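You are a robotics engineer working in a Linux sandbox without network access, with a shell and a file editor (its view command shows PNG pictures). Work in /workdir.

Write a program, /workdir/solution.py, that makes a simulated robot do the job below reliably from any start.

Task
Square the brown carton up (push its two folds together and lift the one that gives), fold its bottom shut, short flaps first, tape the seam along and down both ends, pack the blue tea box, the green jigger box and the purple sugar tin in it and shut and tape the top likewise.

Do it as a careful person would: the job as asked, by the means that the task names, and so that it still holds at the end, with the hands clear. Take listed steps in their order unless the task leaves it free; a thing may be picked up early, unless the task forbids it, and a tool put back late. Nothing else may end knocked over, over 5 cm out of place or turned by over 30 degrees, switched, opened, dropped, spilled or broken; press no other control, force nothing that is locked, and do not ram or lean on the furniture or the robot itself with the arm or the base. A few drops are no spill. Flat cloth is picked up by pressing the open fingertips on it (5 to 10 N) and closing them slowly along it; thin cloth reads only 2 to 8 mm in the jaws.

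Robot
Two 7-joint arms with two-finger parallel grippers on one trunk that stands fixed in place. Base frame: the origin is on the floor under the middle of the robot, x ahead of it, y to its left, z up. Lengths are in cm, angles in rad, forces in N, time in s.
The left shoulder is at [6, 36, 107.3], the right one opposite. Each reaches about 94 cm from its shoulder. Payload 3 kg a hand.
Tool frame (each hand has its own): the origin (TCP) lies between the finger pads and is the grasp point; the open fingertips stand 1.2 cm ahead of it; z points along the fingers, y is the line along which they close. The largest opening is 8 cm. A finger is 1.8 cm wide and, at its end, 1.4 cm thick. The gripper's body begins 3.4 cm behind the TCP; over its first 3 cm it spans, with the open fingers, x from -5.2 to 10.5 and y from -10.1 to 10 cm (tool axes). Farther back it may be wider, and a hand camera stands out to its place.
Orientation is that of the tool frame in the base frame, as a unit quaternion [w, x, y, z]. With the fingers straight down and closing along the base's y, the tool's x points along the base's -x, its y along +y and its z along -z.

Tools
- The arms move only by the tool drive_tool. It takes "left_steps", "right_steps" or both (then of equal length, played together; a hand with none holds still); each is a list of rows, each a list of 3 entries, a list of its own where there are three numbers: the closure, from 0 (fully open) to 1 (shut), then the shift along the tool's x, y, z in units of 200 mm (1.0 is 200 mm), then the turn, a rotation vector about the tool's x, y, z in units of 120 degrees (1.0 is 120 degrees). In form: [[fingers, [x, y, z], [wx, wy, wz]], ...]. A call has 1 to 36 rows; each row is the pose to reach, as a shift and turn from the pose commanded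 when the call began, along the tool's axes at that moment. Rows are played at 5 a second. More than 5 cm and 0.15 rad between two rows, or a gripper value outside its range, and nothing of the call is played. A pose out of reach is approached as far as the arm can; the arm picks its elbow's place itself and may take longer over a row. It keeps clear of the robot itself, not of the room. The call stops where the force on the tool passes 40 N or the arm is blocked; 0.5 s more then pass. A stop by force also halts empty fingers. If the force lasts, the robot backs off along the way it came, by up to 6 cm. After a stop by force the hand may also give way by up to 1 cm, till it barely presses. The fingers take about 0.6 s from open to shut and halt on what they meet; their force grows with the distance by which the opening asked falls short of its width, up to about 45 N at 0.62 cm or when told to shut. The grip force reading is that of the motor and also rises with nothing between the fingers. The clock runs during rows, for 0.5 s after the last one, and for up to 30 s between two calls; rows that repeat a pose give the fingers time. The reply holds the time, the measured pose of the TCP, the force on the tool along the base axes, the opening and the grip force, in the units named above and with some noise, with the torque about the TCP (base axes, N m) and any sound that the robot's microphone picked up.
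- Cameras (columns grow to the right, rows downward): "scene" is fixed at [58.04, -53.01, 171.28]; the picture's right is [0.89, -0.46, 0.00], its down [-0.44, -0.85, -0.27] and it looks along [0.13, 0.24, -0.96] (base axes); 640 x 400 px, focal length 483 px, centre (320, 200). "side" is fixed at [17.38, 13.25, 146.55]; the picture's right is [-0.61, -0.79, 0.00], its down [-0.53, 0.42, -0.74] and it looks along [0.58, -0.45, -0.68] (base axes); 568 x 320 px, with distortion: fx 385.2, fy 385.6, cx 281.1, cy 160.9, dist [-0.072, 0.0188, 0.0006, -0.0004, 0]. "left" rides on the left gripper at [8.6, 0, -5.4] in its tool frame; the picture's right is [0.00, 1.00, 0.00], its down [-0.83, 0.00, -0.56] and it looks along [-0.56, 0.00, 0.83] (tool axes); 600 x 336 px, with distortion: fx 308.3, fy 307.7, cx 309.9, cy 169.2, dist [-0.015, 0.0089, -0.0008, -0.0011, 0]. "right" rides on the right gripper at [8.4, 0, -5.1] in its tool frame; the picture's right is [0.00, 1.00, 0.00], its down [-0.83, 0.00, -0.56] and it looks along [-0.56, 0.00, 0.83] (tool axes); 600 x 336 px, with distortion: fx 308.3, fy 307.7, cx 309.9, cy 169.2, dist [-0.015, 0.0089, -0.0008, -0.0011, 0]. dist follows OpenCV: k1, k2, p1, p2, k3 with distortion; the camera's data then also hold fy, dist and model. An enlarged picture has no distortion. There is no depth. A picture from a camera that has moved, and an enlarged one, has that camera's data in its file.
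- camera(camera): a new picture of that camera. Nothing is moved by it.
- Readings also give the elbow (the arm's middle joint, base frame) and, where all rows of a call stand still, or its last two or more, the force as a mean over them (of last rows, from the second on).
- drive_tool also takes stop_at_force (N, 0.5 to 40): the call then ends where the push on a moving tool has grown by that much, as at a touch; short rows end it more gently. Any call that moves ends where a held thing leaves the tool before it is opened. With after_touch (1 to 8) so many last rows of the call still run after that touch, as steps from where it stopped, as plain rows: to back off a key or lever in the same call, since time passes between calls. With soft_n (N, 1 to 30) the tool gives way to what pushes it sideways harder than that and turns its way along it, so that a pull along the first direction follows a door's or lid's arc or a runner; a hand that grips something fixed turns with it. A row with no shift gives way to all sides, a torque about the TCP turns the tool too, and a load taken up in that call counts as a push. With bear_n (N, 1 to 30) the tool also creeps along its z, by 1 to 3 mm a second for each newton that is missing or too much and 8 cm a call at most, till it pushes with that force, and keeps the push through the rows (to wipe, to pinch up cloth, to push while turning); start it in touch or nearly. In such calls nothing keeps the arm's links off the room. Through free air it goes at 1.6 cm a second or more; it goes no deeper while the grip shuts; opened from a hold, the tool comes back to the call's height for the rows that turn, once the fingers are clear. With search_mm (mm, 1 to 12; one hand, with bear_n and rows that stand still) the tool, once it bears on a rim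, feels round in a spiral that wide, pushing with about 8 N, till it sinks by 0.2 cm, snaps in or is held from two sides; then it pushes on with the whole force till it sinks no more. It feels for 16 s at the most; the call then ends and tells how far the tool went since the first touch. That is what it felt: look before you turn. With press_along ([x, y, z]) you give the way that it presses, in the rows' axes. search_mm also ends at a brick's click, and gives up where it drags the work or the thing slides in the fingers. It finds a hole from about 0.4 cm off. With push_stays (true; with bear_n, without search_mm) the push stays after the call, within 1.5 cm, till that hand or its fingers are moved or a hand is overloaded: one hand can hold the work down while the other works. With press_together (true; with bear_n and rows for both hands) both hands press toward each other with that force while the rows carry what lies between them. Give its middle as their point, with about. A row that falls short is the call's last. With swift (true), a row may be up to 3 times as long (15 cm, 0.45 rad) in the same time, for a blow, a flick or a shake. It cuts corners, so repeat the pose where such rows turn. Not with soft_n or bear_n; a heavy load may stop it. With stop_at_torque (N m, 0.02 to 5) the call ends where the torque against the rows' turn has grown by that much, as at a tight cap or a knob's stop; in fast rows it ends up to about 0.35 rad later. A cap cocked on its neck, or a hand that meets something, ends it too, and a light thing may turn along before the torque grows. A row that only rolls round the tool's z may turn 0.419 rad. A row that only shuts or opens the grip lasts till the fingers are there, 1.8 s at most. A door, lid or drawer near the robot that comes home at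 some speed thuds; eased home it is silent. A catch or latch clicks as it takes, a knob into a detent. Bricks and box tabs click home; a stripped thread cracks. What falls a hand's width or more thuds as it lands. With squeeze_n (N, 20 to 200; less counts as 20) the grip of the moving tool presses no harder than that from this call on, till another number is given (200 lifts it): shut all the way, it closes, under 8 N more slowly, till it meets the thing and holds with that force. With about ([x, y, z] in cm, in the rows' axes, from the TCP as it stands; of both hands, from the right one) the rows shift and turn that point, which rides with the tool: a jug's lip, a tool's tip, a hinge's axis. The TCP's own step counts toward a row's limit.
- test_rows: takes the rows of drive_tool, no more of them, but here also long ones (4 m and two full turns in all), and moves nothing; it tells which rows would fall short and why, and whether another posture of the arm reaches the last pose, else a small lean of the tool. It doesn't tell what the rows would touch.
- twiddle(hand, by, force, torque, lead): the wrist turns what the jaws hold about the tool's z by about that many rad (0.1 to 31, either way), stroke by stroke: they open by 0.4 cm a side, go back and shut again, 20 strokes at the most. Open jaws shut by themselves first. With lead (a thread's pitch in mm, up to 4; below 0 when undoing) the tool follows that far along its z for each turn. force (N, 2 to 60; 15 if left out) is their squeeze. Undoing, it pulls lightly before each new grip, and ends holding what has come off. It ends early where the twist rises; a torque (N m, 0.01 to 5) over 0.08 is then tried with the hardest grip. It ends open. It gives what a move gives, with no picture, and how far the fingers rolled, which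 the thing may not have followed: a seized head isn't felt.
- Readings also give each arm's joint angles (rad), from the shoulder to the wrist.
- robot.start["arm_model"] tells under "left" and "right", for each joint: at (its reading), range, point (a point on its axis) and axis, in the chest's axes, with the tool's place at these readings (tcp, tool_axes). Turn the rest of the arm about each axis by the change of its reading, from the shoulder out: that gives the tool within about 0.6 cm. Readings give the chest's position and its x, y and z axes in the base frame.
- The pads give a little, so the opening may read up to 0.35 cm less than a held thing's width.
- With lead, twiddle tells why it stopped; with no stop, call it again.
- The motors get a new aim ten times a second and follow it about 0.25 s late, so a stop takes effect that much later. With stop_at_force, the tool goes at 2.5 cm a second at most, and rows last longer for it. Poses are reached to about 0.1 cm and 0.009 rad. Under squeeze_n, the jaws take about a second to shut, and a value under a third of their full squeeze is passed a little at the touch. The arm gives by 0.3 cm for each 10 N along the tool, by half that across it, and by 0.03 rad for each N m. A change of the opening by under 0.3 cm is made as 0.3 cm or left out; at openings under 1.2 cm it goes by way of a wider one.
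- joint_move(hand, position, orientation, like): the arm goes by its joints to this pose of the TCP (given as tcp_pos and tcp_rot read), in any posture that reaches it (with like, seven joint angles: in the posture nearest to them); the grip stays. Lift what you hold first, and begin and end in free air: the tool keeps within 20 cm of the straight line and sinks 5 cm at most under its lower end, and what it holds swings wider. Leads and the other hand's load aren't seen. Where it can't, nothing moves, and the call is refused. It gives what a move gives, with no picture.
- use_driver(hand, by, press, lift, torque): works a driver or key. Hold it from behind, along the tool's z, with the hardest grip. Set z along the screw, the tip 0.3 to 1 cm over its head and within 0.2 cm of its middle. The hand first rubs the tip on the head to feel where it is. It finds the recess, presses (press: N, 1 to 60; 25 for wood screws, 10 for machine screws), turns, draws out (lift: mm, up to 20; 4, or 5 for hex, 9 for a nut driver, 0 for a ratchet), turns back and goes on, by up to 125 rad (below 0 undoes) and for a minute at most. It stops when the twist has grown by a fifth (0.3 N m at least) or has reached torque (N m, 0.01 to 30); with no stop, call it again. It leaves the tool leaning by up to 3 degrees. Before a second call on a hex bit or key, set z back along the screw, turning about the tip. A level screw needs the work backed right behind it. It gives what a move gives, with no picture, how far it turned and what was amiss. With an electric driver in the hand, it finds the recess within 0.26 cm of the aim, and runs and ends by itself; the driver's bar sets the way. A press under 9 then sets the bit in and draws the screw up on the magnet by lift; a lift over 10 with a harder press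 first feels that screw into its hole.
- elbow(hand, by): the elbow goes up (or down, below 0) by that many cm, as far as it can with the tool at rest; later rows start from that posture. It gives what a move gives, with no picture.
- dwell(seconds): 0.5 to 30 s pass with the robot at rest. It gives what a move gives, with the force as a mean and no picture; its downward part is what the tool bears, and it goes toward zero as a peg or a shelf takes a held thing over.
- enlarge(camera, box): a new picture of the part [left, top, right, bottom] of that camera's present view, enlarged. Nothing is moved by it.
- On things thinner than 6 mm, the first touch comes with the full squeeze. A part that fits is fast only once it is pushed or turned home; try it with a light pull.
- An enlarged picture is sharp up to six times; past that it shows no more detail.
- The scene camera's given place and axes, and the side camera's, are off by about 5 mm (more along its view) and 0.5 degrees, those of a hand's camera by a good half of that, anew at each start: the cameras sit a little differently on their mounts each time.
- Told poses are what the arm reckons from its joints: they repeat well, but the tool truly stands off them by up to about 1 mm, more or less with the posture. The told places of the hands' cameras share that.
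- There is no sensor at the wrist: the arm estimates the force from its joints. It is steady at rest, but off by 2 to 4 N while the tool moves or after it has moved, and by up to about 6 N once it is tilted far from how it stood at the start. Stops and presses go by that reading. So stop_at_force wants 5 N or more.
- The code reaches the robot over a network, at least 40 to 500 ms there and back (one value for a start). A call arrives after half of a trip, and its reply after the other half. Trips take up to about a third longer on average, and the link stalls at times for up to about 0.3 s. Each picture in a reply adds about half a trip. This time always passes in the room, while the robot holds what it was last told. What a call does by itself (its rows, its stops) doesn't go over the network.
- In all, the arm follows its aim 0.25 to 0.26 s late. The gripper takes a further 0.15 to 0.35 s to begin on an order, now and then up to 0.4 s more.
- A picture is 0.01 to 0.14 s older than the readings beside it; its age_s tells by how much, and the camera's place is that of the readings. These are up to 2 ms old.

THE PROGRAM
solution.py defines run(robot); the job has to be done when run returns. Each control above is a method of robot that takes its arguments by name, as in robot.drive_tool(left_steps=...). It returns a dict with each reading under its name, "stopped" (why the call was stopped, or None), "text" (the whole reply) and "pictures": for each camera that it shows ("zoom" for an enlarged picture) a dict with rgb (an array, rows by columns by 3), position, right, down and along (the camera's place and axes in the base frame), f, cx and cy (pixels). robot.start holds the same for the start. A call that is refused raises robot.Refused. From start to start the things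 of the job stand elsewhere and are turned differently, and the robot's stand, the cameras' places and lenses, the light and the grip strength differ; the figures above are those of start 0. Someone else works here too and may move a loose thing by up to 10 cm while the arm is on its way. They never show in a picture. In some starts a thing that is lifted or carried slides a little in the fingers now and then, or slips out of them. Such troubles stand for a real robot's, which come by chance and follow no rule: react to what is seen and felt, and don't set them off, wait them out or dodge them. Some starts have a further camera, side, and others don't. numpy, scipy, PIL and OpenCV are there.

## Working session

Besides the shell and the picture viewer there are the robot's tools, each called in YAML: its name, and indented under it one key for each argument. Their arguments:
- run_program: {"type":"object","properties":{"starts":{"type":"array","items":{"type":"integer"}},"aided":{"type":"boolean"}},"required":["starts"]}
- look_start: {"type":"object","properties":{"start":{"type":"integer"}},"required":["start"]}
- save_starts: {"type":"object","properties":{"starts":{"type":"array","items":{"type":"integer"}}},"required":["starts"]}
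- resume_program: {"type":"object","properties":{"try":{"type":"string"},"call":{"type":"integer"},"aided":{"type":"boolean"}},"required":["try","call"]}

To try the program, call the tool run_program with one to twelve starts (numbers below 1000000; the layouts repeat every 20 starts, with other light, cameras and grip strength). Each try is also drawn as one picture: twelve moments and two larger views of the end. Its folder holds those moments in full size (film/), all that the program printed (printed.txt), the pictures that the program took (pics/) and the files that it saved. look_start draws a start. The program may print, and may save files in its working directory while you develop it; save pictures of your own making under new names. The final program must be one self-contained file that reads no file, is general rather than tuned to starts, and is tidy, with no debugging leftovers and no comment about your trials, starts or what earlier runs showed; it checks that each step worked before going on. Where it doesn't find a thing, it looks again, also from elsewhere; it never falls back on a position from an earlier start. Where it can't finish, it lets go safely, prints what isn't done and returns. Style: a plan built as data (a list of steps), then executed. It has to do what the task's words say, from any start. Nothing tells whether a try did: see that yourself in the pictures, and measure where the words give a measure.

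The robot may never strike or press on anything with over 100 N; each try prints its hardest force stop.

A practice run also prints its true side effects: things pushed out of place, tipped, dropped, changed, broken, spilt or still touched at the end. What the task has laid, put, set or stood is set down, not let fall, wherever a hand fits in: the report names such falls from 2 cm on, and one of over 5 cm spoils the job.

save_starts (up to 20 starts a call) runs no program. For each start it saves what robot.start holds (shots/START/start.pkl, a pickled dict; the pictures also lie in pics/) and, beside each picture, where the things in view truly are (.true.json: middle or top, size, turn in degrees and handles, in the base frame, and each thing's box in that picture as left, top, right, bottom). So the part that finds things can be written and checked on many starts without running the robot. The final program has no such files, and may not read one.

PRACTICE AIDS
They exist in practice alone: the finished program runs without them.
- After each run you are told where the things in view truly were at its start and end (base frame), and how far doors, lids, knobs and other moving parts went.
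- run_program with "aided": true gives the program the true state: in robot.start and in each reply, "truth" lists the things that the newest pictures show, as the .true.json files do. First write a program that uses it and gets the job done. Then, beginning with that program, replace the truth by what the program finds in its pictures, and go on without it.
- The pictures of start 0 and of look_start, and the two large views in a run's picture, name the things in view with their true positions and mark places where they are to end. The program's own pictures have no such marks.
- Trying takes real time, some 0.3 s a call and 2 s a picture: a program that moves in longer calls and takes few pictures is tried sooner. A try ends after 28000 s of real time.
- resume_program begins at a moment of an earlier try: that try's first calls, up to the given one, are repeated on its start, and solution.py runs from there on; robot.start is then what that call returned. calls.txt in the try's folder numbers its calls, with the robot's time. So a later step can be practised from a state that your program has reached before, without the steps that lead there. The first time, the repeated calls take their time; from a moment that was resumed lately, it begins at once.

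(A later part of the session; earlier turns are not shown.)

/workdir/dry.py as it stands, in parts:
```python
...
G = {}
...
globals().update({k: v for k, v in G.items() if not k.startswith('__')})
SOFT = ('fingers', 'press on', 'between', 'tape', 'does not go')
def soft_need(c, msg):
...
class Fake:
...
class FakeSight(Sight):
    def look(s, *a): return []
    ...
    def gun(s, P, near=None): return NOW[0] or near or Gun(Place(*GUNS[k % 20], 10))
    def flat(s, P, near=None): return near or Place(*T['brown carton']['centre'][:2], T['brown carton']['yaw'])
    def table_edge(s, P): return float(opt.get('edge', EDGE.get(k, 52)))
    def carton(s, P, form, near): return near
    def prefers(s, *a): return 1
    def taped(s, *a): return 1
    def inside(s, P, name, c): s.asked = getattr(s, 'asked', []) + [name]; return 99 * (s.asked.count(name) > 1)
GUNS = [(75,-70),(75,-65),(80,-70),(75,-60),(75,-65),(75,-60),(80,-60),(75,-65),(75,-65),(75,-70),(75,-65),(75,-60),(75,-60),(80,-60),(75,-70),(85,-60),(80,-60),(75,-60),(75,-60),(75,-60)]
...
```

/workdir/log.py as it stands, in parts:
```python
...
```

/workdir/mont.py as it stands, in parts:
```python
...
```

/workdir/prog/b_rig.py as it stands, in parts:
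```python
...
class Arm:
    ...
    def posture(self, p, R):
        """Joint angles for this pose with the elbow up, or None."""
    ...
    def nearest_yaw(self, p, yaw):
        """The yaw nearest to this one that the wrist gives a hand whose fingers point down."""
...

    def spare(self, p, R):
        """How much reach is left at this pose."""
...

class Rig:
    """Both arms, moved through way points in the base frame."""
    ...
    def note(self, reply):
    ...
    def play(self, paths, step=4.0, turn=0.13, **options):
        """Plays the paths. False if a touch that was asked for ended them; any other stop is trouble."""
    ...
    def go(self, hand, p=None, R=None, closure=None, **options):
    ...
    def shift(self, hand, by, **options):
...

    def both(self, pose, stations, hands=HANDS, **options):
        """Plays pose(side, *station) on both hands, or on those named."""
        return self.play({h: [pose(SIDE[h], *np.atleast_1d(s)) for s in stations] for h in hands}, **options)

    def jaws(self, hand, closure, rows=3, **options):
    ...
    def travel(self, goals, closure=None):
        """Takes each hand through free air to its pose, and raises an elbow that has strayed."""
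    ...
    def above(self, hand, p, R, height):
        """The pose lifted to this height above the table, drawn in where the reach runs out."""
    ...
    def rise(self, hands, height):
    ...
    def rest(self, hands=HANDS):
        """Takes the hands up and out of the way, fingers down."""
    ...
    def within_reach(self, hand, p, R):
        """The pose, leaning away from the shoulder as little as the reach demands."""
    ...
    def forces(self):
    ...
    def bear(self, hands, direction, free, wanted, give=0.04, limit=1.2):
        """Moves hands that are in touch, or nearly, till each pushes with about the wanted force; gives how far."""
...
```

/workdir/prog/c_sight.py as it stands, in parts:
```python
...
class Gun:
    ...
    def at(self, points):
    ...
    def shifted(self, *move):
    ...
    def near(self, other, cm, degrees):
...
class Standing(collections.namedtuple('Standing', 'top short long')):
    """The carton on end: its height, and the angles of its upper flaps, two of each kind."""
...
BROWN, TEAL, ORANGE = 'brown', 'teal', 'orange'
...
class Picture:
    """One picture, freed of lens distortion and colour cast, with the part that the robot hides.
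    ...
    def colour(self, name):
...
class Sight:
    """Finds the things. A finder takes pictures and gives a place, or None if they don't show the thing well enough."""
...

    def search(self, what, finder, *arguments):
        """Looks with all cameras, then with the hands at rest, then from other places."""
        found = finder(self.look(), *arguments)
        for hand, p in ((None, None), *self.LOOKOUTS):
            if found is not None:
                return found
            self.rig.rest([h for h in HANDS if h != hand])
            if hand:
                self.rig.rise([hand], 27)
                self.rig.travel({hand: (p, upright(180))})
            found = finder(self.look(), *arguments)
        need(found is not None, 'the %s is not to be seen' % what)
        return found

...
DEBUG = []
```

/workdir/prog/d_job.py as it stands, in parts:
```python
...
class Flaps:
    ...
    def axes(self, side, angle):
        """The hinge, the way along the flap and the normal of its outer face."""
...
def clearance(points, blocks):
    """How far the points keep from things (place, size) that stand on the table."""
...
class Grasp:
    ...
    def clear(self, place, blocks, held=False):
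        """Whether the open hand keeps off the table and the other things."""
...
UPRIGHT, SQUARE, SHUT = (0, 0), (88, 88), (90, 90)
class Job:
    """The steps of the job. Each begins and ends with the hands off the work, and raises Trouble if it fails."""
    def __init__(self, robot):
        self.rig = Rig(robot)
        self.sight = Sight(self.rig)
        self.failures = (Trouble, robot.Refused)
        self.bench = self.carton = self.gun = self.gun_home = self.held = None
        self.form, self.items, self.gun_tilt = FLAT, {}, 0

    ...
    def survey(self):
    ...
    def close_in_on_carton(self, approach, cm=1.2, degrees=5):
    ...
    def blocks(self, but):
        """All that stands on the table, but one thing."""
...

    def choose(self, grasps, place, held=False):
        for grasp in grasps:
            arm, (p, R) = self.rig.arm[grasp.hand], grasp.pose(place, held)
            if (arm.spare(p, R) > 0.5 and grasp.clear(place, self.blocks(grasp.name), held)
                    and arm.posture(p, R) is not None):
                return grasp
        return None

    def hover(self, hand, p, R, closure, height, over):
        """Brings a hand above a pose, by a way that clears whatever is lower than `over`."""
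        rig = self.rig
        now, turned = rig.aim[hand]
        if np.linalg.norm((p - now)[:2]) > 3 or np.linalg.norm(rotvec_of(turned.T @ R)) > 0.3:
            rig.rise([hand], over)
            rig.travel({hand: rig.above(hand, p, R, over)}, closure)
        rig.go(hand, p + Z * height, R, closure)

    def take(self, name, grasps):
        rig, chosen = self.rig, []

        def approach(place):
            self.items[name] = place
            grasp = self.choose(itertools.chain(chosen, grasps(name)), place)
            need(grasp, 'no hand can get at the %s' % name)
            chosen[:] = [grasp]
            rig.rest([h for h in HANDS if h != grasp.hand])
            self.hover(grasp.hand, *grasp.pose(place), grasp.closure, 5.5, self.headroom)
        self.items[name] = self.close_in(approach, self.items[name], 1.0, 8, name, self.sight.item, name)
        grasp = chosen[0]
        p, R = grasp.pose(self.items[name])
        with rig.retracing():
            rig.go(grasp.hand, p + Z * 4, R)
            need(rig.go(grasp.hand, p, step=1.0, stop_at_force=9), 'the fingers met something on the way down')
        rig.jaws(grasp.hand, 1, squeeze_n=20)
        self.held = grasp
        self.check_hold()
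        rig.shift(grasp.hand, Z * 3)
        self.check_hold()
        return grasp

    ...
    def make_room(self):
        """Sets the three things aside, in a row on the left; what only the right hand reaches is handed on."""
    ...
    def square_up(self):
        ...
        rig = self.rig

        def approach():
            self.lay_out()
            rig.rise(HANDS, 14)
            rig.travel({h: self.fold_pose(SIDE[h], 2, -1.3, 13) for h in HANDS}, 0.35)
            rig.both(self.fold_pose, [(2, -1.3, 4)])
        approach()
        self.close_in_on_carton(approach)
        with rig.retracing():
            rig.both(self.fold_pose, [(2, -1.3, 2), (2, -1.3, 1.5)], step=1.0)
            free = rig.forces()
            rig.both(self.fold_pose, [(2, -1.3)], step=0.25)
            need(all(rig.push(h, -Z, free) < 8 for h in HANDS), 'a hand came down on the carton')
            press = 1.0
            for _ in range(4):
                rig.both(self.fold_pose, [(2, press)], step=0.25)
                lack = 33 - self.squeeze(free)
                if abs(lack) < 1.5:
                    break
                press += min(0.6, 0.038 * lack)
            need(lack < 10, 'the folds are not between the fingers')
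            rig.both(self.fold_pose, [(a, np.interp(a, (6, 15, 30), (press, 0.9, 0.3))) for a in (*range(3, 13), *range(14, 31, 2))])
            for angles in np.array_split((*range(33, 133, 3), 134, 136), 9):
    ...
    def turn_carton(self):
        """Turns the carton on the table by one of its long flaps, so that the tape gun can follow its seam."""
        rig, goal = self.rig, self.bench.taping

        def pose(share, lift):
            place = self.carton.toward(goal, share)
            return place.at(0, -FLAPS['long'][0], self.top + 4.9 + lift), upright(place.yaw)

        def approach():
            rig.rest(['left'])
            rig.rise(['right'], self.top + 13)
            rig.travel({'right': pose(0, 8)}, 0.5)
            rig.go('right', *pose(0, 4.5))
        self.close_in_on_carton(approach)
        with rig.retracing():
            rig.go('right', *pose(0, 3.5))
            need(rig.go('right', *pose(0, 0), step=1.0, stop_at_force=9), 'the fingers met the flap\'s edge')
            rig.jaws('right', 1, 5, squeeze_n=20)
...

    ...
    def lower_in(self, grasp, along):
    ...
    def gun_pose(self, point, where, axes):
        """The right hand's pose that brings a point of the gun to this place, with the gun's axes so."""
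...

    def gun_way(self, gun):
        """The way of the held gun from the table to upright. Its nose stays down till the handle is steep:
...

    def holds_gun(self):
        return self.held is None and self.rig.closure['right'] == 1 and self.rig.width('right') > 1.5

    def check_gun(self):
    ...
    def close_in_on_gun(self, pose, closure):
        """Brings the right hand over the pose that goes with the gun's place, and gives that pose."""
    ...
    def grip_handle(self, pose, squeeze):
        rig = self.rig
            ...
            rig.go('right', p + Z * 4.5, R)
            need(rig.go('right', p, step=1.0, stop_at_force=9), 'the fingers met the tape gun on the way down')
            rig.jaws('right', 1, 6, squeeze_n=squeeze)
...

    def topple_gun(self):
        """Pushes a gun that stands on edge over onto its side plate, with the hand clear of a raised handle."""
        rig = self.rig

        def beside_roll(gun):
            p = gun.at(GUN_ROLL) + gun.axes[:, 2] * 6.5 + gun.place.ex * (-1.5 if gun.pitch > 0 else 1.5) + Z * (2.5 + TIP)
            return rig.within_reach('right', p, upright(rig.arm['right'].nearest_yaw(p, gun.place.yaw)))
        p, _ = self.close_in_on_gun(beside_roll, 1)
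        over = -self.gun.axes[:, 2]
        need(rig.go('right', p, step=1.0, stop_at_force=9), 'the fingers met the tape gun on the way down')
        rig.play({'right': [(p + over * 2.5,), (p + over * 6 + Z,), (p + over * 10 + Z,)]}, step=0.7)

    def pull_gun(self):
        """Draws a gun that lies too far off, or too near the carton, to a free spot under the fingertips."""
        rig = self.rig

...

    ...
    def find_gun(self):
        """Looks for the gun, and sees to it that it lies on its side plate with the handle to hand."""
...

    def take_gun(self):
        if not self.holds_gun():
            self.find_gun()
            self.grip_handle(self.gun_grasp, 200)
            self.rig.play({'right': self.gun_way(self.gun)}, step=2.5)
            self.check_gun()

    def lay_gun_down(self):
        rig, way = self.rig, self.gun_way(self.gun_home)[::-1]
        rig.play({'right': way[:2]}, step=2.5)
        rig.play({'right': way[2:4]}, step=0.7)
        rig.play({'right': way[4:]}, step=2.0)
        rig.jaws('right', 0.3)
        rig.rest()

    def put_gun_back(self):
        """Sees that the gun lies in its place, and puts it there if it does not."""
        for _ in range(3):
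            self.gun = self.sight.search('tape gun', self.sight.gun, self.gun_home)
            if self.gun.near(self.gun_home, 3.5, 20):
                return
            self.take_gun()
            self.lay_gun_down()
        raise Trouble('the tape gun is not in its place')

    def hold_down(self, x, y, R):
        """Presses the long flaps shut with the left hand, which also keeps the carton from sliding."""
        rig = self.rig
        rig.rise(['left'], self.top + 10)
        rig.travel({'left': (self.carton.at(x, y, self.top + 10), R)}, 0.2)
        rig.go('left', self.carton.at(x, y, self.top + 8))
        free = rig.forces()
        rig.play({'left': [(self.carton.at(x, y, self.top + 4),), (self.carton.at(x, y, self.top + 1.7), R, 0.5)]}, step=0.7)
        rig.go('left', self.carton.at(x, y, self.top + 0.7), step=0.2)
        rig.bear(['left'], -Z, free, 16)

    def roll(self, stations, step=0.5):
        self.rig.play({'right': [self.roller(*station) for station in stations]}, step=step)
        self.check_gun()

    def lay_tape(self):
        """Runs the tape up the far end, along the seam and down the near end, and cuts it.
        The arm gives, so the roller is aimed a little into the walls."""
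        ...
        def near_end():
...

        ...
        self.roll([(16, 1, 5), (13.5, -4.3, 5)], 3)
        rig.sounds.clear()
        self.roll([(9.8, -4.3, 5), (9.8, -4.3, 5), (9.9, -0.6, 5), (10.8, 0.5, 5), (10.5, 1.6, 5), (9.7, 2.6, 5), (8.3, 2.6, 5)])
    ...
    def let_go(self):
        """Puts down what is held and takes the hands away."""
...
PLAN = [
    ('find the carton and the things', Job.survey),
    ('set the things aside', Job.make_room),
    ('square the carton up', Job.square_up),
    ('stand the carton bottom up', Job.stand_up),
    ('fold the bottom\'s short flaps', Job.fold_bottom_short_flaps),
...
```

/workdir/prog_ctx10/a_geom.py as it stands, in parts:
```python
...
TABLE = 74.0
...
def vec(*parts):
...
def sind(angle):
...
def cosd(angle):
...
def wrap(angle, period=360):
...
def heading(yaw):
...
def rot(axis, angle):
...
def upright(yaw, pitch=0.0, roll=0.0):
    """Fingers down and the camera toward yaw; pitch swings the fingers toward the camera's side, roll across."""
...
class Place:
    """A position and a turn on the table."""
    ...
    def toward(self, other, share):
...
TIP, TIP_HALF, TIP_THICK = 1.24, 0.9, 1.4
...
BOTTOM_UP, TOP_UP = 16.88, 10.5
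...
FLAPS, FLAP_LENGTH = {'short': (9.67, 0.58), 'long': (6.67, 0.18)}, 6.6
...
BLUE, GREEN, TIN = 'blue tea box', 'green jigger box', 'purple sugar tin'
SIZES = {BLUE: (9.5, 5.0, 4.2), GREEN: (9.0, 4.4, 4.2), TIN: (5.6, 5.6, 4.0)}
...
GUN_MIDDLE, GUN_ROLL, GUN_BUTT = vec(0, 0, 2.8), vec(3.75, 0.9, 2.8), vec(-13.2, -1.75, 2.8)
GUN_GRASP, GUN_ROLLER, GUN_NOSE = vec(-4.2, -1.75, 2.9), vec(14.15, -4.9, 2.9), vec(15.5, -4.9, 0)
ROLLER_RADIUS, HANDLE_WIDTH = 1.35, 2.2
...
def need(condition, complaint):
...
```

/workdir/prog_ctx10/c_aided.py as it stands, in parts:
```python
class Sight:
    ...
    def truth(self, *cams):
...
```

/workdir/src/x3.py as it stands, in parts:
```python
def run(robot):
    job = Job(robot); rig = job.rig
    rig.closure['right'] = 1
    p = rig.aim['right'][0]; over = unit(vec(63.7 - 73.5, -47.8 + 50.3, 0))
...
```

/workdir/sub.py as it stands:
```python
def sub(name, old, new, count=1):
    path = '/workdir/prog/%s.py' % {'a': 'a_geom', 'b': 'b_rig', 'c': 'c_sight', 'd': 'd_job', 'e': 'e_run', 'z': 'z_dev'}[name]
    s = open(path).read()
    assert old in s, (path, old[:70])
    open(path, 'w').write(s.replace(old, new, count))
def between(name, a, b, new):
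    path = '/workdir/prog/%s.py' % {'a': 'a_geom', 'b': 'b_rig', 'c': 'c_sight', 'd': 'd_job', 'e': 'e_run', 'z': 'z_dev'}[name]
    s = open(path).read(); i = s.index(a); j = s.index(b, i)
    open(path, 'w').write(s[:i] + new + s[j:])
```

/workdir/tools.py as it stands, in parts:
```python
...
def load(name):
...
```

resume_program:
  try: "073_start40"
  call: 435
  aided: true

```text
start 40: the program ran to its end; ended at 832 s after 17 calls; force stops 0; side effects: none; picture: runs/076_start40/film.png
truly, at the start (base frame, cm): brown carton middle [75.2, -37.3, 74.2], turned -153.0 degrees; blue tea box middle [61.9, -17.6, 76.1], turned 49.0 degrees; brown carton inside top [73.2, -33.3, 80.8], turned -153.0 degrees; green jigger box middle [68.7, 5.0, 76.1], turned -145.0 degrees; purple sugar tin middle [86.6, -13.1, 76.0], turned 132.0 degrees; brown carton right bottom flap middle [57.3, -37.4, 74.4], turned to -0.0 degrees (shut 90.0, open 0.0); brown carton back bottom flap middle [59.8, -35.7, 75.0], turned to 0.0 degrees (shut 90.0, open 0.0); brown carton right wall middle [60.9, -44.5, 74.4], turned to 2.0 degrees (shut 90.0, open 0.0); brown carton back wall middle [63.6, -43.2, 75.0], turned to 178.0 degrees (shut 90.0, open 0.0); brown carton right top flap middle [64.5, -51.7, 74.4], turned to -0.0 degrees (shut 90.0, open 0.0); brown carton back top flap middle [67.4, -50.7, 75.0], turned to 0.0 degrees (shut 90.0, open 0.0); brown carton front bottom flap middle [71.4, -29.8, 74.2], turned to 0.0 degrees (shut 90.0, open 0.0); brown carton left bottom flap middle [74.3, -28.8, 74.8], turned to 0.0 degrees (shut 90.0, open 0.0); brown carton left wall middle [77.9, -35.9, 74.8], turned to 2.0 degrees (shut 90.0, open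 0.0)
truly, at the end (base frame, cm): brown carton middle [64.4, -15.4, 85.6], turned -20.0 degrees; blue tea box middle [70.0, 25.1, 76.1], turned 90.0 degrees; brown carton inside top [66.7, -9.1, 90.1], turned -20.0 degrees; green jigger box middle [60.0, 25.2, 76.1], turned -90.0 degrees; purple sugar tin middle [80.0, 25.1, 76.0], turned -137.0 degrees; teal tape gun middle [55.1, -42.6, 76.9], turned -143.0 degrees; brown carton front bottom flap middle [65.5, -12.2, 90.7], turned to 90.3 degrees (shut 90.0, open 0.0); brown carton right bottom flap middle [73.0, -11.2, 90.3], turned to 91.3 degrees (shut 90.0, open 0.0); brown carton right wall middle [76.1, -12.5, 85.6], turned to 87.0 degrees (shut 90.0, open 0.0); brown carton front top flap middle [64.4, -15.3, 77.3], turned to 1.0 degrees (shut 90.0, open 0.0); brown carton left wall middle [57.9, -5.9, 85.6], turned to 87.0 degrees (shut 90.0, open 0.0); brown carton left bottom flap middle [60.9, -7.2, 90.3], turned to 90.6 degrees (shut 90.0, open 0.0); brown carton back bottom flap middle [68.4, -6.1, 90.7], turned to 90.4 degrees (shut 90.0, open 0.0)
truly, parts that move: brown carton right bottom flap turns from 90 (shut) to 0 (open) degrees: -0 at the start, -0 to 150.9 on the way, 91.3 at the end; brown carton back bottom flap turns from 90 (shut) to 0 (open) degrees: 0 at the start, 0 to 90.4 on the way, 90.4 at the end; brown carton right wall turns from 90 (shut) to 0 (open) degrees: 2 at the start, 2 to 135 on the way, 87 at the end; brown carton back wall turns from 90 (shut) to 0 (open) degrees: 178 at the start, 45 to 178 on the way, 93 at the end; brown carton right top flap turns from 90 (shut) to 0 (open) degrees: -0 at the start, -0.1 to -0 on the way, -0.1 at the end; brown carton back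 top flap turns from 90 (shut) to 0 (open) degrees: 0 at the start, 0 to 1.3 on the way, 0.6 at the end; brown carton front bottom flap turns from 90 (shut) to 0 (open) degrees: 0 at the start, -0.3 to 90.4 on the way, 90.3 at the end; brown carton left bottom flap turns from 90 (shut) to 0 (open) degrees: 0 at the start, 0 to 149.9 on the way, 90.6 at the end
2.5 [-0.1 -3.5  0.7] ([67.4, -45.8, 78.9], -106.0) None
4 [ 1.6 -2.2  1.1] ([66.6, -45.6, 79.1], -109.0) None
5.5 [ 0.3 -1.5  0.3] ([65.9, -45.4, 79.3], -112.0) None
7 [ 0.1 -1.9 -0.3] ([55.4, -42.3, 77.3], -137.0) None
8.5 [-2.  -2.4 -0.1] ([55.1, -42.6, 76.9], -143.0) None
10 [ 0.8 -2.  -0.5] ([55.1, -42.6, 76.9], -143.0) None
([55.1, -42.6, 76.9], -143.0) None
([55.1, -42.6, 76.9], -143.0) None
```

```bash
cd /workdir && python3 - <<'EOF'
import glob, cv2, numpy as np
fs = sorted(glob.glob('/workdir/runs/076_start40/pics/*side.png'), key=lambda f: int(f.split('/')[-1].split('_')[0]))[-8:]
ims = [cv2.resize(cv2.imread(f)[110:320, 170:450], (320, 240)) for f in fs]
cv2.imwrite('/workdir/v/m.png', np.vstack([np.hstack(ims[:4]), np.hstack(ims[4:])]))
EOF
```

```text
(no output)
```

View /workdir/v/m.png

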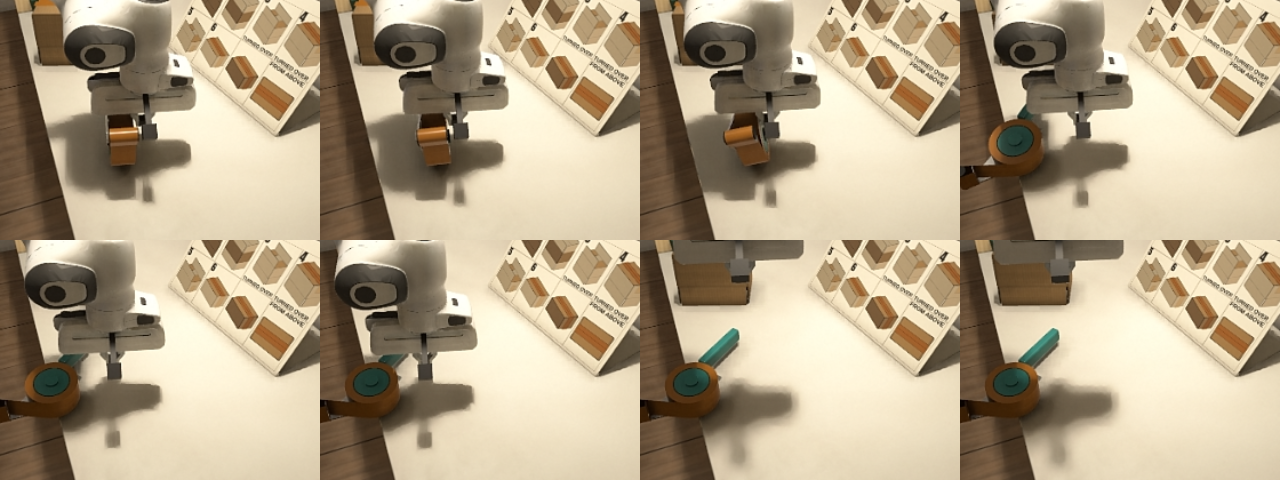

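```bash
cd /workdir
grep -B3 -A1 -m1 TROUBLE runs/073_start41/sight.txt | cut -c1-140; sed -n '/^1 set/,/^2 sq/p' runs/073_start55/sight.txt | cut -c1-150 | head -24; python3 log.py 073_start55 50 82 q right | cut -c1-190
```

```text
  #14 item blue  (85.50, 4.41, -0.5 deg) [0.83 0.85 -0.39] err +0.2 +0.0 -0 reck +1.0 +0.8 +0  0.1s
  #19 item blue  (85.44, 4.41, -0.5 deg) [0.83 0.85 -0.39] err +0.1 +0.0 -0 reck +0.2 +0.0 -0  0.1s
  #37 item purpl (58.12, -9.75, 0.0 deg) [0.73 0.81 -0.33] err +0.2 +0.1 +84 reck -0.2 -0.1 +84  0.0s
  TROUBLE 49 Trouble('the right arm does not reach there') ['make_room', 'take', 'close_in', 'approach', 'hover', 'travel', 'route', 'need']
  TROUBLE 49 Trouble('the right arm does not reach there') ['make_room', 'take', 'close_in', 'approach', 'hover', 'travel', 'route', 'need']
1 set the things aside (call 6, t=4)
  #12 item purpl (80.94, 13.44, 0.0 deg) [0.66 0.78 -0.40] err -0.2 -0.1 -71 reck +0.2 -0.3 -71  0.0s
  #29 item blue  (77.06, -6.65, 111.0 deg) [0.84 0.88 -0.33] err +0.1 -0.6 +0 reck +0.3 +0.5 -4  0.1s
  #34 item blue  (77.09, -6.64, 111.0 deg) [0.83 0.88 -0.27] err +0.1 -0.5 +0 reck +0.1 -0.6 +0  0.1s
  #52 item green (87.72, -6.15, 106.5 deg) [0.80 0.74 -0.35] err -0.3 -0.2 +0 reck +0.4 -0.4 -2  0.1s
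  TROUBLE 59 Trouble('an arm fell short of its aim') ['make_room', 'set_down', 'hover', 'go', 'play', 'need']
  #69 item green (80.13, -9.10, 93.5 deg) [0.86 0.55 -0.81] err -0.3 -0.3 -0 reck +7.3 +2.7 +12  0.1s
  #76 item green (80.16, -8.97, 94.5 deg) [0.82 0.82 -0.39] err -0.2 -0.2 +0 reck -0.3 -0.3 -0  0.1s
  TROUBLE 79 Trouble('the fingers met something on the way down') ['make_room', 'take', 'need']
  #90 item green (80.07, -9.04, 93.0 deg) [0.86 0.87 -0.43] err -0.1 -0.2 +0 reck -0.0 -0.2 +2  0.1s
  #111 item green (71.06, 0.15, -1.0 deg) [0.79 0.83 -0.48] err -0.5 +0.1 -1 reck -0.1 -0.1 +0  0.1s
  #127 item blue  (75.53, 25.38, 89.5 deg) [0.89 0.87 -0.35] err +0.3 -0.2 -0 reck +0.0 -0.6 +0  0.1s
  #127 item green (85.03, 25.50, 90.0 deg) [0.65 0.74 -0.47] err +0.5 -0.2 +0 reck +0.0 -0.7 +0  0.1s
  #127 item purpl (66.31, 25.06, 90.0 deg) [0.76 0.77 -0.34] err +0.3 -0.2 -71 reck +0.0 -0.3 -71  0.0s
  #133 item green (84.51, 25.12, 90.5 deg) [0.80 0.83 -0.49] err +0.0 -0.6 +0 reck +0.5 -0.2 +0  0.1s
  #147 item blue  (75.59, 25.37, 89.5 deg) [0.89 0.87 -0.35] err +0.4 -0.2 -0 reck +0.3 -0.2 -0  0.1s
  #147 item green (84.73, 25.11, 86.5 deg) [0.63 0.75 -0.48] err +0.4 -0.6 -4 reck +0.2 -0.7 +0  0.1s
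  #147 item purpl (66.31, 25.12, 90.0 deg) [0.76 0.77 -0.34] err +0.3 -0.2 -71 reck +0.3 -0.2 -71  0.0s
  #153 item green (84.19, 25.19, 88.5 deg) [0.78 0.81 -0.51] err -0.1 -0.5 -2 reck +0.4 -0.6 -4  0.1s
  #169 item blue  (75.53, 25.44, 90.0 deg) [0.89 0.86 -0.35] err +0.3 -0.2 +0 reck +0.4 -0.2 -0  0.1s
  #169 item green (85.09, 24.44, 270.0 deg) [0.68 0.77 -0.45] err +0.6 -0.3 -5 reck +0.0 +0.3 -5  0.1s
  #169 item purpl (66.25, 25.12, 90.0 deg) [0.75 0.76 -0.35] err +0.2 -0.2 -71 reck +0.3 -0.2 -71  0.0s
  #175 item green (84.57, 25.06, 275.0 deg) [0.79 0.83 -0.51] err +0.1 +0.4 +0 reck +0.6 -0.3 -5  0.1s
  #191 item blue  (75.41, 25.44, 92.0 deg) [0.87 0.86 -0.36] err +0.3 -0.2 +2 reck +0.4 -0.2 +0  0.1s
53 make_room/take | r 87.0 -6.4 81.3 q 0.22 1.24 0.17 0.94 0.74 0.53 1.45  
54 make_room/take | r 87.0 -6.4 77.5 q 0.23 1.35 0.18 0.84 0.73 0.53 1.43  
55 make_room/take/jaws | r 87.0 -6.4 77.4 q 0.23 1.35 0.17 0.83 0.73 0.54 1.44  
56 make_room/take/shift | r 87.0 -6.3 80.3 q 0.23 1.26 0.17 0.92 0.73 0.53 1.45  
57 set_down/hover/rise | r 87.0 -6.3 88.0 q 0.23 1.09 0.14 1.04 0.72 0.57 1.50  
58 set_down/hover/travel | r 80.7 -8.7 88.1 q 0.12 1.19 0.18 0.75 0.55 1.31 1.30  
59 make_room/set_down/hover | r 81.4 -8.5 86.9 q 0.15 1.40 0.19 0.40 0.52 1.44 1.37  
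60 set_down/hover/rise | r 80.5 -8.9 88.1 q 0.12 1.18 0.18 0.78 0.55 1.31 1.30  
61 set_down/hover/travel | r 80.7 -8.7 88.0 q 0.12 1.19 0.18 0.75 0.55 1.32 1.32  
62 let_go/set_down/hover | r 81.5 -8.5 87.1 q 0.15 1.41 0.19 0.39 0.50 1.44 1.39  
63 approach/hover/rise | r 80.5 -8.9 88.0 q 0.11 1.17 0.21 0.80 0.52 1.29 1.31  
64 approach/hover/travel | r 86.9 -6.3 88.1 q 0.29 1.09 0.04 1.01 0.54 0.61 1.67  
65 close_in/approach/hover | r 87.0 -6.3 83.0 q 0.29 1.20 0.06 0.94 0.54 0.58 1.65  
70 approach/hover/rise | r 87.0 -6.4 88.0 q 0.29 1.09 0.04 1.01 0.54 0.62 1.68  
71 approach/hover/travel | r 79.3 -9.1 88.0 q 0.35 0.78 0.04 1.59 0.67 0.26 1.73  
72 close_in/approach/hover | r 79.3 -9.1 82.9 q 0.31 0.88 0.09 1.54 0.70 0.20 1.67  
77 make_room/take | r 79.4 -9.0 81.5 q 0.30 0.92 0.11 1.52 0.70 0.19 1.64  
78 make_room/take | r 79.4 -9.0 77.7 q 0.28 1.00 0.14 1.47 0.71 0.16 1.60  stopped in row 4 (right hand): the force on the to
79 make_room/take/retracing | r 79.3 -9.2 82.9 q 0.31 0.88 0.09 1.55 0.71 0.20 1.66  
80 set_down/hover/rise | r 79.2 -9.2 88.0 q 0.35 0.78 0.03 1.59 0.69 0.26 1.72  
81 set_down/hover/travel | r 80.1 -9.0 88.1 q 0.09 0.99 0.21 1.14 0.62 1.01 1.36  
82 let_go/set_down/hover | r 80.1 -9.0 79.5 q 0.10 1.16 0.22 1.05 0.62 0.95 1.30  
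```

```bash
cd /workdir && python3 - <<'EOF'
from sub import *
# guarded descent
sub('b', '''    def both(self, pose, stations''', '''    def descend(self, hand, p, what):
        """Goes down to grasp something, feeling for anything in the way."""
        self.go(hand, p, step=1.0, stop_at_force=9)
        need(np.linalg.norm(self.aim[hand][0] - p) < 0.7, 'the fingers met something on the way down to the %s' % what)

    def both(self, pose, stations''')
sub('d', "need(rig.go(grasp.hand, p, step=1.0, stop_at_force=9), 'the fingers met something on the way down')", "rig.descend(grasp.hand, p, name)")
sub('d', "need(rig.go('right', *pose(0, 0), step=1.0, stop_at_force=9), 'the fingers met the flap\\'s edge')", "rig.descend('right', pose(0, 0)[0], 'flap')")
sub('d', "need(rig.go('right', p, step=1.0, stop_at_force=9), 'the fingers met the tape gun on the way down')", "rig.descend('right', p, 'tape gun')", 2)
between('d', "    def choose(self, grasps, place, held=False):", "    def hover(", '''    def choose(self, grasps, place, held=False):
        """The first of the grasps that is clear of other things and within reach, also from above."""
        rig = self.rig
        for grasp in grasps:
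            arm, pose = rig.arm[grasp.hand], grasp.pose(place, held)
            if (arm.spare(*pose) > 0.5 and grasp.clear(place, self.blocks(grasp.name), held)
                    and all(arm.posture(*rig.above(grasp.hand, *pose, height)) is not None for height in (0, self.headroom))):
                return grasp
        return None

''')
# topple toward the free middle
between('d', "    def topple_gun(self):", "    def pull_gun", '''    def topple_gun(self):
        """Pushes over a gun that stands on edge, with the hand clear of a raised handle.
        It tumbles some way, so it is sent toward the table's free middle, if possible onto its side plate."""
        rig, middle = self.rig, vec((self.bench.edge + 95) / 2, -53, TABLE)
        side = min((1, -1), key=lambda s: np.linalg.norm(self.gun.at(GUN_ROLL) + s * 14 * self.gun.axes[:, 2] - middle) + 2 * s)

        def beside_roll(gun):
            p = gun.at(GUN_ROLL) - side * gun.axes[:, 2] * 6.5 + gun.place.ex * (-1.5 if gun.pitch > 0 else 1.5) + Z * (2.5 + TIP)
            return rig.within_reach('right', p, upright(rig.arm['right'].nearest_yaw(p, gun.place.yaw)))
        p, _ = self.close_in_on_gun(beside_roll, 1)
        over = side * self.gun.axes[:, 2]
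        rig.descend('right', p, 'tape gun')
        rig.play({'right': [(p + over * 2.5,), (p + over * 6 + Z,), (p + over * 9 + Z,)]}, step=0.35)

''')
# gun seat, guarded lay-down
between('d', "    def gun_way(self, gun):", "    def holds_gun", '''    def gun_way(self, gun, lift=0.15):
        """The way of the held gun from the table to upright. Its nose stays down till the handle is steep:
        lifted level, it would twist in the fingers."""
        start, end = gun.place.shifted(*GUN_NOSE[:2]), Place(max(66, self.bench.edge + 4), -54, -75)
        stations = [(start.toward(end, k), 68 * max(0, k - 0.25) / 0.75, lift) for k in np.linspace(0, 1, 21)]
        stations += [(end.shifted(turn=-10), 80, 5), (Place(end.c[0], -42, -110), 90, 21)]
        return [self.gun_pose(GUN_NOSE, nose.at(z=height), rot(Z, nose.yaw) @ rot(Y, pitch)) for nose, pitch, height in stations]

''')
between('d', "    def take_gun(self):", "    def put_gun_back", '''    def take_gun(self):
        if not self.holds_gun():
            self.find_gun()
            self.grip_handle(self.gun_grasp, 200)
            self.gun_seat = self.sight.gun_seat()
            self.rig.play({'right': self.gun_way(self.gun)}, step=2.5)
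            self.check_gun()

    def gun_slide(self):
        """How far the gun has slid in the fingers since it was gripped."""
        aside, along = self.sight.gun_seat() - self.gun_seat
        return max(abs(aside), along)

    def lay_gun_down(self):
        """Lays the gun in its place, keeping as far off the table as it may have slid, and feels for the table last."""
        rig, lift = self.rig, 0.15 if self.gun_slide() < 0.8 else 2.5
        way = self.gun_way(self.gun_home, lift)[::-1]
        rig.play({'right': way[:2]}, step=2.5)
        rig.play({'right': way[2:4]}, step=0.7)
        rig.play({'right': way[4:]}, step=2.0)
        rig.shift('right', -Z * lift, step=0.25, stop_at_force=9)
        rig.jaws('right', 0.3)
        rig.rest()

''')
sub('d', "self.bench = self.carton = self.gun = self.gun_home = self.held = None", "self.bench = self.carton = self.gun = self.gun_home = self.gun_seat = self.held = None")
between('d', "    def hold_down(self, x, y, R):", "    def roll(self", '''    def hold_down(self, x, y, R):
        """Presses the long flaps shut with the left hand, which also keeps the carton from sliding.
        The fingers close as they sink, so that each keeps to its spot on a flap."""
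        rig = self.rig

        def pose(angle, gap=0.0):
            opening = 2 * (FLAPS['long'][0] - 5.0 * sind(angle))
            return self.carton.at(x, y, self.top + TIP + 5.0 * cosd(angle) + gap), R, max(0, 1 - opening / 8)
        rig.rise(['left'], self.top + 10)
        rig.travel({'left': pose(33, 4.5)[:2]}, 0)
        rig.go('left', *pose(33, 2.5))
        free = rig.forces()
        rig.play({'left': [pose(angle) for angle in range(33, 86, 4)]}, step=0.7)
        rig.go('left', *pose(90, -0.5), step=0.2)
        rig.bear(['left'], -Z, free, 16)

''')
between('d', "        self.close_in_on_carton(approach)\n        carton = self.carton\n        self.hold_down(-7", "        rig.sounds.clear()", '''        for _ in range(3):
            self.close_in_on_carton(approach)
            self.hold_down(-7, 0, near_end())
            self.carton = self.sight.carton(self.sight.look(), self.form._replace(long=SHUT), self.carton) or self.carton
            shut = rig.pose('left')[0][2] < TABLE + self.top + TIP + 0.5
            if shut:
                break
        need(shut, 'the long flaps do not shut')
        carton = self.carton
        self.roll([(16, 1, 5), (13.5, -4.3, 5)], 3)
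        need(self.gun_slide() < 1.1, 'the tape gun has slid in the fingers')
''')
sub('c', '''    def search(self, what, finder''', '''    def gun_seat(self):
        """How the held gun sits, in the right hand's camera: how far the roller stands out along the fingers,
        by the handle's width at two places, and how far the roll has moved away, by how little of it shows."""
        data = self.rig.robot.camera(camera='right')['pictures']['right']
        picture, (p, R) = Picture(data, [], self.white['right']), self.rig.pose('right')
        teal, rows = (picture.hue > 140) & (picture.hue < 205) & (picture.chroma > 0.2), np.arange(20, 230)
        rays = picture.axes[2] + np.outer((rows - picture.centre[1]) / picture.focal[1], picture.axes[1])
        depths = picture.focal[0] * HANDLE_WIDTH / np.maximum(teal[rows].sum(axis=1), 1)
        points = (picture.position + rays * depths[:, None] - p) @ R
        (x0, _, z0), (x1, _, z1) = np.median(points[:70], axis=0), np.median(points[-70:], axis=0)
        aside = z0 + (z1 - z0) / (x1 - x0) * (GUN_GRASP[0] - GUN_ROLLER[0] - x0)
        seat = vec(aside, -math.sqrt(picture.colour(ORANGE)[255:, 370:490].sum()) / 16)
        DEBUG.append(('seat', seat))
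        return seat

    def search(self, what, finder''')
sub('z', "    job = Job(robot)\n    P = lambda", "    seat0 = Sight.gun_seat\n    def seat(s): v = seat0(s); note('  #%d seat' % robot.n, np.round(v, 2)); return v\n    Sight.gun_seat = seat\n    job = Job(robot)\n    P = lambda")
sub('e', "for _ in range(3):", "for _ in range(4):")
EOF
sed -i 's/    def taped(s, \*a): return 1/    def taped(s, *a): return 1\n    def gun_seat(s): return np.zeros(2)/; s/^SOFT = (/SOFT = ("do not shut", /' dry.py
python3 - <<'EOF'
import sys; sys.argv=['x']
from st import *
import pickle
class R:
    class Refused(Exception): pass
    def __init__(s,k): s.start=pickle.load(open('/workdir/shots/%d/start.pkl'%k,'rb'))
    def camera(s,camera):
        if camera not in s.start['pictures']: raise s.Refused()
        return s.start
E={}
for k in range(20):
    S=Sight(Rig(R(k))); E[k]=S.table_edge(S.look())
print(E)
EOF
```

```text
{0: 52.75, 1: 52.5, 2: 57.0, 3: 51.75, 4: 52.75, 5: 52.75, 6: 57.5, 7: 52.25, 8: 52.5, 9: 52.5, 10: 52.75, 11: 53.0, 12: 52.5, 13: 57.75, 14: 52.75, 15: 62.5, 16: 57.25, 17: 52.75, 18: 52.25, 19: 52.25}
```

```bash
cd /workdir && sed -i 's/^EDGE = .*/EDGE = {2: 57, 6: 57.5, 13: 57.75, 15: 62.5, 16: 57.25}/; s/EDGE.get(k, 52))/EDGE.get(k, 52.5))/' dry.py && cat > mc.py <<'EOF'
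"""mc.py SEED0 SEED1 [layouts..] [t]: Monte-Carlo dry run of setting aside and packing"""
import sys, traceback
args, sys.argv = sys.argv[1:], ['x'] + (['t'] if 't' in sys.argv else [])
import dry
from dry import *
nums = [int(a) for a in args if a.isdigit()]
class S(FakeSight):
    def item(s, P, name, near=None):
        t = TRUE[name]; p = Place(*(t.c[:2] + bias + rng.normal(0, .25, 2)), t.yaw + rng.normal(0, 2))
        return Place(*p.c[:2], near.yaw + (0 if name == TIN else wrap(p.yaw - near.yaw, 180))) if near else p
G['Sight'] = S
take1, set1, hover0 = Job.take, Job.set_down, Job.hover
def set_down(s, place):
    name = s.held.name; set1(s, place); TRUE[name] = Place(*(place.c[:2] + rng.normal(0, .25, 2)), place.yaw + rng.normal(0, 2)); MOVES[0] += 1
def take(s, name, *a):
    TAKES[0] += 1
    if TAKES[0] == when:
        for _ in range(50):
            d = heading(rng.uniform(0, 360)) * rng.uniform(3, 10); t = TRUE[name]; p = Place(*(t.c + d)[:2], t.yaw + rng.uniform(-25, 25)); l, w, _ = SIZES[name]
            out = np.array([p.at(x * l, y * w, 1) for x in np.linspace(-.5, .5, 5) for y in (-.5, 0, .5)])
            if clearance(out, s.blocks(name)) > 1 and s.bench.edge + 4 < p.c[0] < 90 and p.c[1] < 34: TRUE[name] = p; break
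    return take1(s, name, *a)
Job.take, Job.set_down = take, set_down
bad = n = 0; counts = []
for seed in range(nums[0], nums[1]):
    for k in nums[2:] or range(20):
        rng = np.random.default_rng(seed * 100 + k); dry.k = k; dry.T = T = lay.truth(k)
        TRUE = {name: Place(*T[name]['centre'][:2], 0 if name == TIN else T[name]['yaw']) for name in SIZES}
        bias, when, MOVES, TAKES = rng.normal(0, .3, 2), rng.integers(1, 8), [0], [0]
        r = Fake(k); job = Job(r); n += 1; e = ''
        try:
            job.survey(); job.make_room(); counts.append(MOVES[0])
            job.carton, job.form = job.bench.packing, Standing(TOP_UP, (-64, -64), (-78, -78)); job.rig.rest()
            for _, action, *a in PLAN[13:16]: action(job, *a)
        except Trouble as t: e = '%s %s' % (t, [f.name for f in traceback.extract_tb(t.__traceback__)][1:5])
        if e or r.worst[0] > .5 or MOVES[0] > 5:
            bad += 1; print(seed, k, 'when', when, 'moves', MOVES[0], e, r.worst[:3] if r.worst[0] > .5 else '', {n[:4]: p for n, p in job.items.items()} if e else '', flush=True)
print(bad, 'of', n, 'moves', np.bincount(counts))
EOF
(timeout 550 python3 mc.py 0 3 > /tmp/a.txt 2>&1 &  timeout 550 python3 mc.py 3 6 > /tmp/b.txt 2>&1; wait); cat /tmp/a.txt /tmp/b.txt | sed 's/ deg//g' | cut -c1-260
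```

```text
0 7 when 5 moves 3 no hand can get at the green jigger box ['pack', 'take', 'take', 'take']  {'gree': (63.69, 20.77, 95.1), 'purp': (69.93, 24.99, 90.0)}
0 15 when 4 moves 5  (7.81, 'right', 273) 
1 8 when 2 moves 1 no hand can get at the green jigger box ['make_room', 'take', 'take', 'take']  {'blue': (60.00, 25.00, 90.0), 'gree': (90.97, 1.35, -50.0), 'purp': (75.41, -13.97, 1.9)}
1 18 when 4 moves 3 no hand can get at the blue tea box ['pack', 'take', 'take', 'take']  {'blue': (73.26, 23.97, 99.7), 'gree': (80.53, 25.42, 91.6), 'purp': (59.72, 25.59, 90.0)}
1 19 when 5 moves 3 no hand can get at the green jigger box ['pack', 'take', 'take', 'take']  {'gree': (76.02, 25.23, 84.2), 'purp': (69.75, 25.32, -250.0)}
5 of 60 moves [ 0  0  0 42 16  1]
4 8 when 6 moves 3 no hand can get at the purple sugar tin ['pack', 'take', 'take', 'take']  {'purp': (85.67, 25.70, -30.0)}
4 15 when 4 moves 6   
2 of 60 moves [ 0  0  0 42 16  2]
```

```bash
cd /workdir && python3 - <<'EOF'
s=open('mc.py').read()
s=s.replace("job.survey(); job.make_room(); counts","job.survey(); again(job, Job.make_room); counts").replace("action(job, *a)\n","again(job, action, *a)\n")
s=s.replace("bad = n = 0;","def again(job, action, *a):\n    for i in range(3):\n        try: return action(job, *a)\n        except Trouble:\n            if i == 2: raise\n            job.let_go()\nbad = n = 0;")
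open('mc.py','w').write(s)
s=open('dry.py').read()
s=s.replace("def inside(s, P, name, c): s.asked = getattr(s, 'asked', []) + [name]; return 99 * (s.asked.count(name) > 1)","def inside(s, P, name, c): return 99 * (name in getattr(s, 'packed', ()))")
s=s.replace("Job.take, Job.set_down = take, set_down\n","Job.take, Job.set_down = take, set_down\nlow0 = Job.lower_in\ndef lower_in(s, g, along): low0(s, g, along); s.sight.packed = getattr(s.sight, 'packed', ()) + (g.name,)\nJob.lower_in = lower_in\n")
open('dry.py','w').write(s)
EOF
sed -n 273p prog/d_job.py; python3 mc.py 0 1 15 t | sed 's/ deg//g'; python3 mc.py 4 5 15 t| sed 's/ deg//g'; (timeout 500 python3 mc.py 6 10 > /tmp/a.txt 2>&1 &  timeout 500 python3 mc.py 10 30 15 1 > /tmp/b.txt 2>&1; wait); cat /tmp/a.txt /tmp/b.txt | sed 's/ deg//g' | cut -c1-260
```

```text
        rig.jaws(grasp.hand, grasp.closure)
     take purple sugar tin (80.72, 13.27, -1.1) left turn 0 skew 0 pitch 0 roll 0 back 0 -> (66.00, 25.00, 90.0)
     take blue tea box (76.73, -6.33, -72.0) left turn 180 skew 0 pitch -20 roll 0 back 0 -> (75.25, 25.00, -90.0)
     take green jigger box (87.93, -6.33, 106.2) right turn 0 skew -11 pitch 40 roll -17 back 0 -> (87.93, -6.33, 106.2)
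     take green jigger box (85.04, -3.26, 90.6) left turn 180 skew 0 pitch 30 roll 17 back 3 -> (84.50, 25.00, 90.0)
     take blue tea box (74.54, 24.45, -87.2) left turn 0 skew -11 pitch 0 roll 0 back 3 -> (75.25, 22.00, 90.0)
     take blue tea box (74.93, 21.92, 88.9) left turn 0 skew 0 pitch 24 roll 0 back 2.7      take green jigger box (84.08, 24.30, 84.2) left turn 0 skew 0 pitch 0 roll 0 back 0.0      take purple sugar tin (66.20, 24.66, 90.0) left turn 180 skew 0 pitch 0 roll 0 back 0.0 0 15 when 4 moves 5  (7.81, 'right', 273) 
1 of 1 moves [0 0 0 0 0 1]
     take purple sugar tin (81.19, 13.78, 0.1) left turn 0 skew 0 pitch 0 roll 0 back 0 -> (66.00, 25.00, 90.0)
     take blue tea box (77.59, -5.71, -71.3) left turn 180 skew 0 pitch -20 roll 0 back 0 -> (75.25, 25.00, -90.0)
     take green jigger box (87.87, -5.31, 104.6) right turn 0 skew -22 pitch 30 roll -17 back 0 -> (71.50, 0.00, 0.0)
     take green jigger box (68.28, 4.14, 12.3) left turn 0 skew 0 pitch 0 roll 0 back 0 -> (84.50, 25.00, 90.0)
     take green jigger box (84.72, 25.40, 89.8) left turn 0 skew 0 pitch -10 roll 0 back -2 -> (84.50, 25.00, 90.0)
     take blue tea box (75.47, 25.92, -84.6) left turn 0 skew 0 pitch 24 roll 0 back 2.7      take green jigger box (84.54, 25.20, 87.6) left turn 0 skew 0 pitch 0 roll -9 back 0 -> (75.25, 25.00, 90.0)
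     take green jigger box (75.08, 25.01, 85.8) left turn 0 skew 0 pitch 0 roll 0 back 0.0      take purple sugar tin (66.11, 25.61, 90.0) left turn 180 skew 0 pitch 0 roll 0 back 0.0 4 15 when 4 moves 6   
1 of 1 moves [0 0 0 0 0 1]
6 5 when 5 moves 4 no hand can get at the blue tea box ['again', 'pack', 'take', 'take']  {'blue': (73.71, 25.12, 87.2), 'gree': (80.54, 24.60, 89.1), 'purp': (60.17, 24.57, 90.0)}
1 of 80 moves [ 0  0  0 58 22]
13 15 when 5 moves 2 no hand can get at the green jigger box ['again', 'make_room', 'soft_need']  {'blue': (75.25, 25.00, -90.0), 'gree': (88.70, -4.87, 108.1), 'purp': (66.00, 25.00, 90.0)}
14 15 when 2 moves 2 no hand can get at the green jigger box ['again', 'make_room', 'soft_need']  {'blue': (75.25, 25.00, -90.0), 'gree': (88.66, -6.13, 107.3), 'purp': (66.00, 25.00, 90.0)}
16 15 when 5 moves 3 no hand can get at the green jigger box ['again', 'make_room', 'soft_need'] (8.97, 'right', 273) {'blue': (75.25, 25.00, -90.0), 'gree': (88.44, -5.52, 106.8), 'purp': (66.00, 25.00, 90.0)}
17 15 when 7 moves 5 no hand can get at the green jigger box ['again', 'make_room', 'soft_need'] (28.63, 'right', 888) {'blue': (75.25, 25.00, -90.0), 'gree': (88.30, -4.08, 105.6), 'purp': (66.00, 25.00, 90.0)}
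29 15 when 5 moves 2 no hand can get at the green jigger box ['again', 'make_room', 'soft_need']  {'blue': (75.25, 25.00, -90.0), 'gree': (88.76, -5.63, 105.2), 'purp': (66.00, 25.00, 90.0)}
5 of 40 moves [ 0  0  0  3 32]
```

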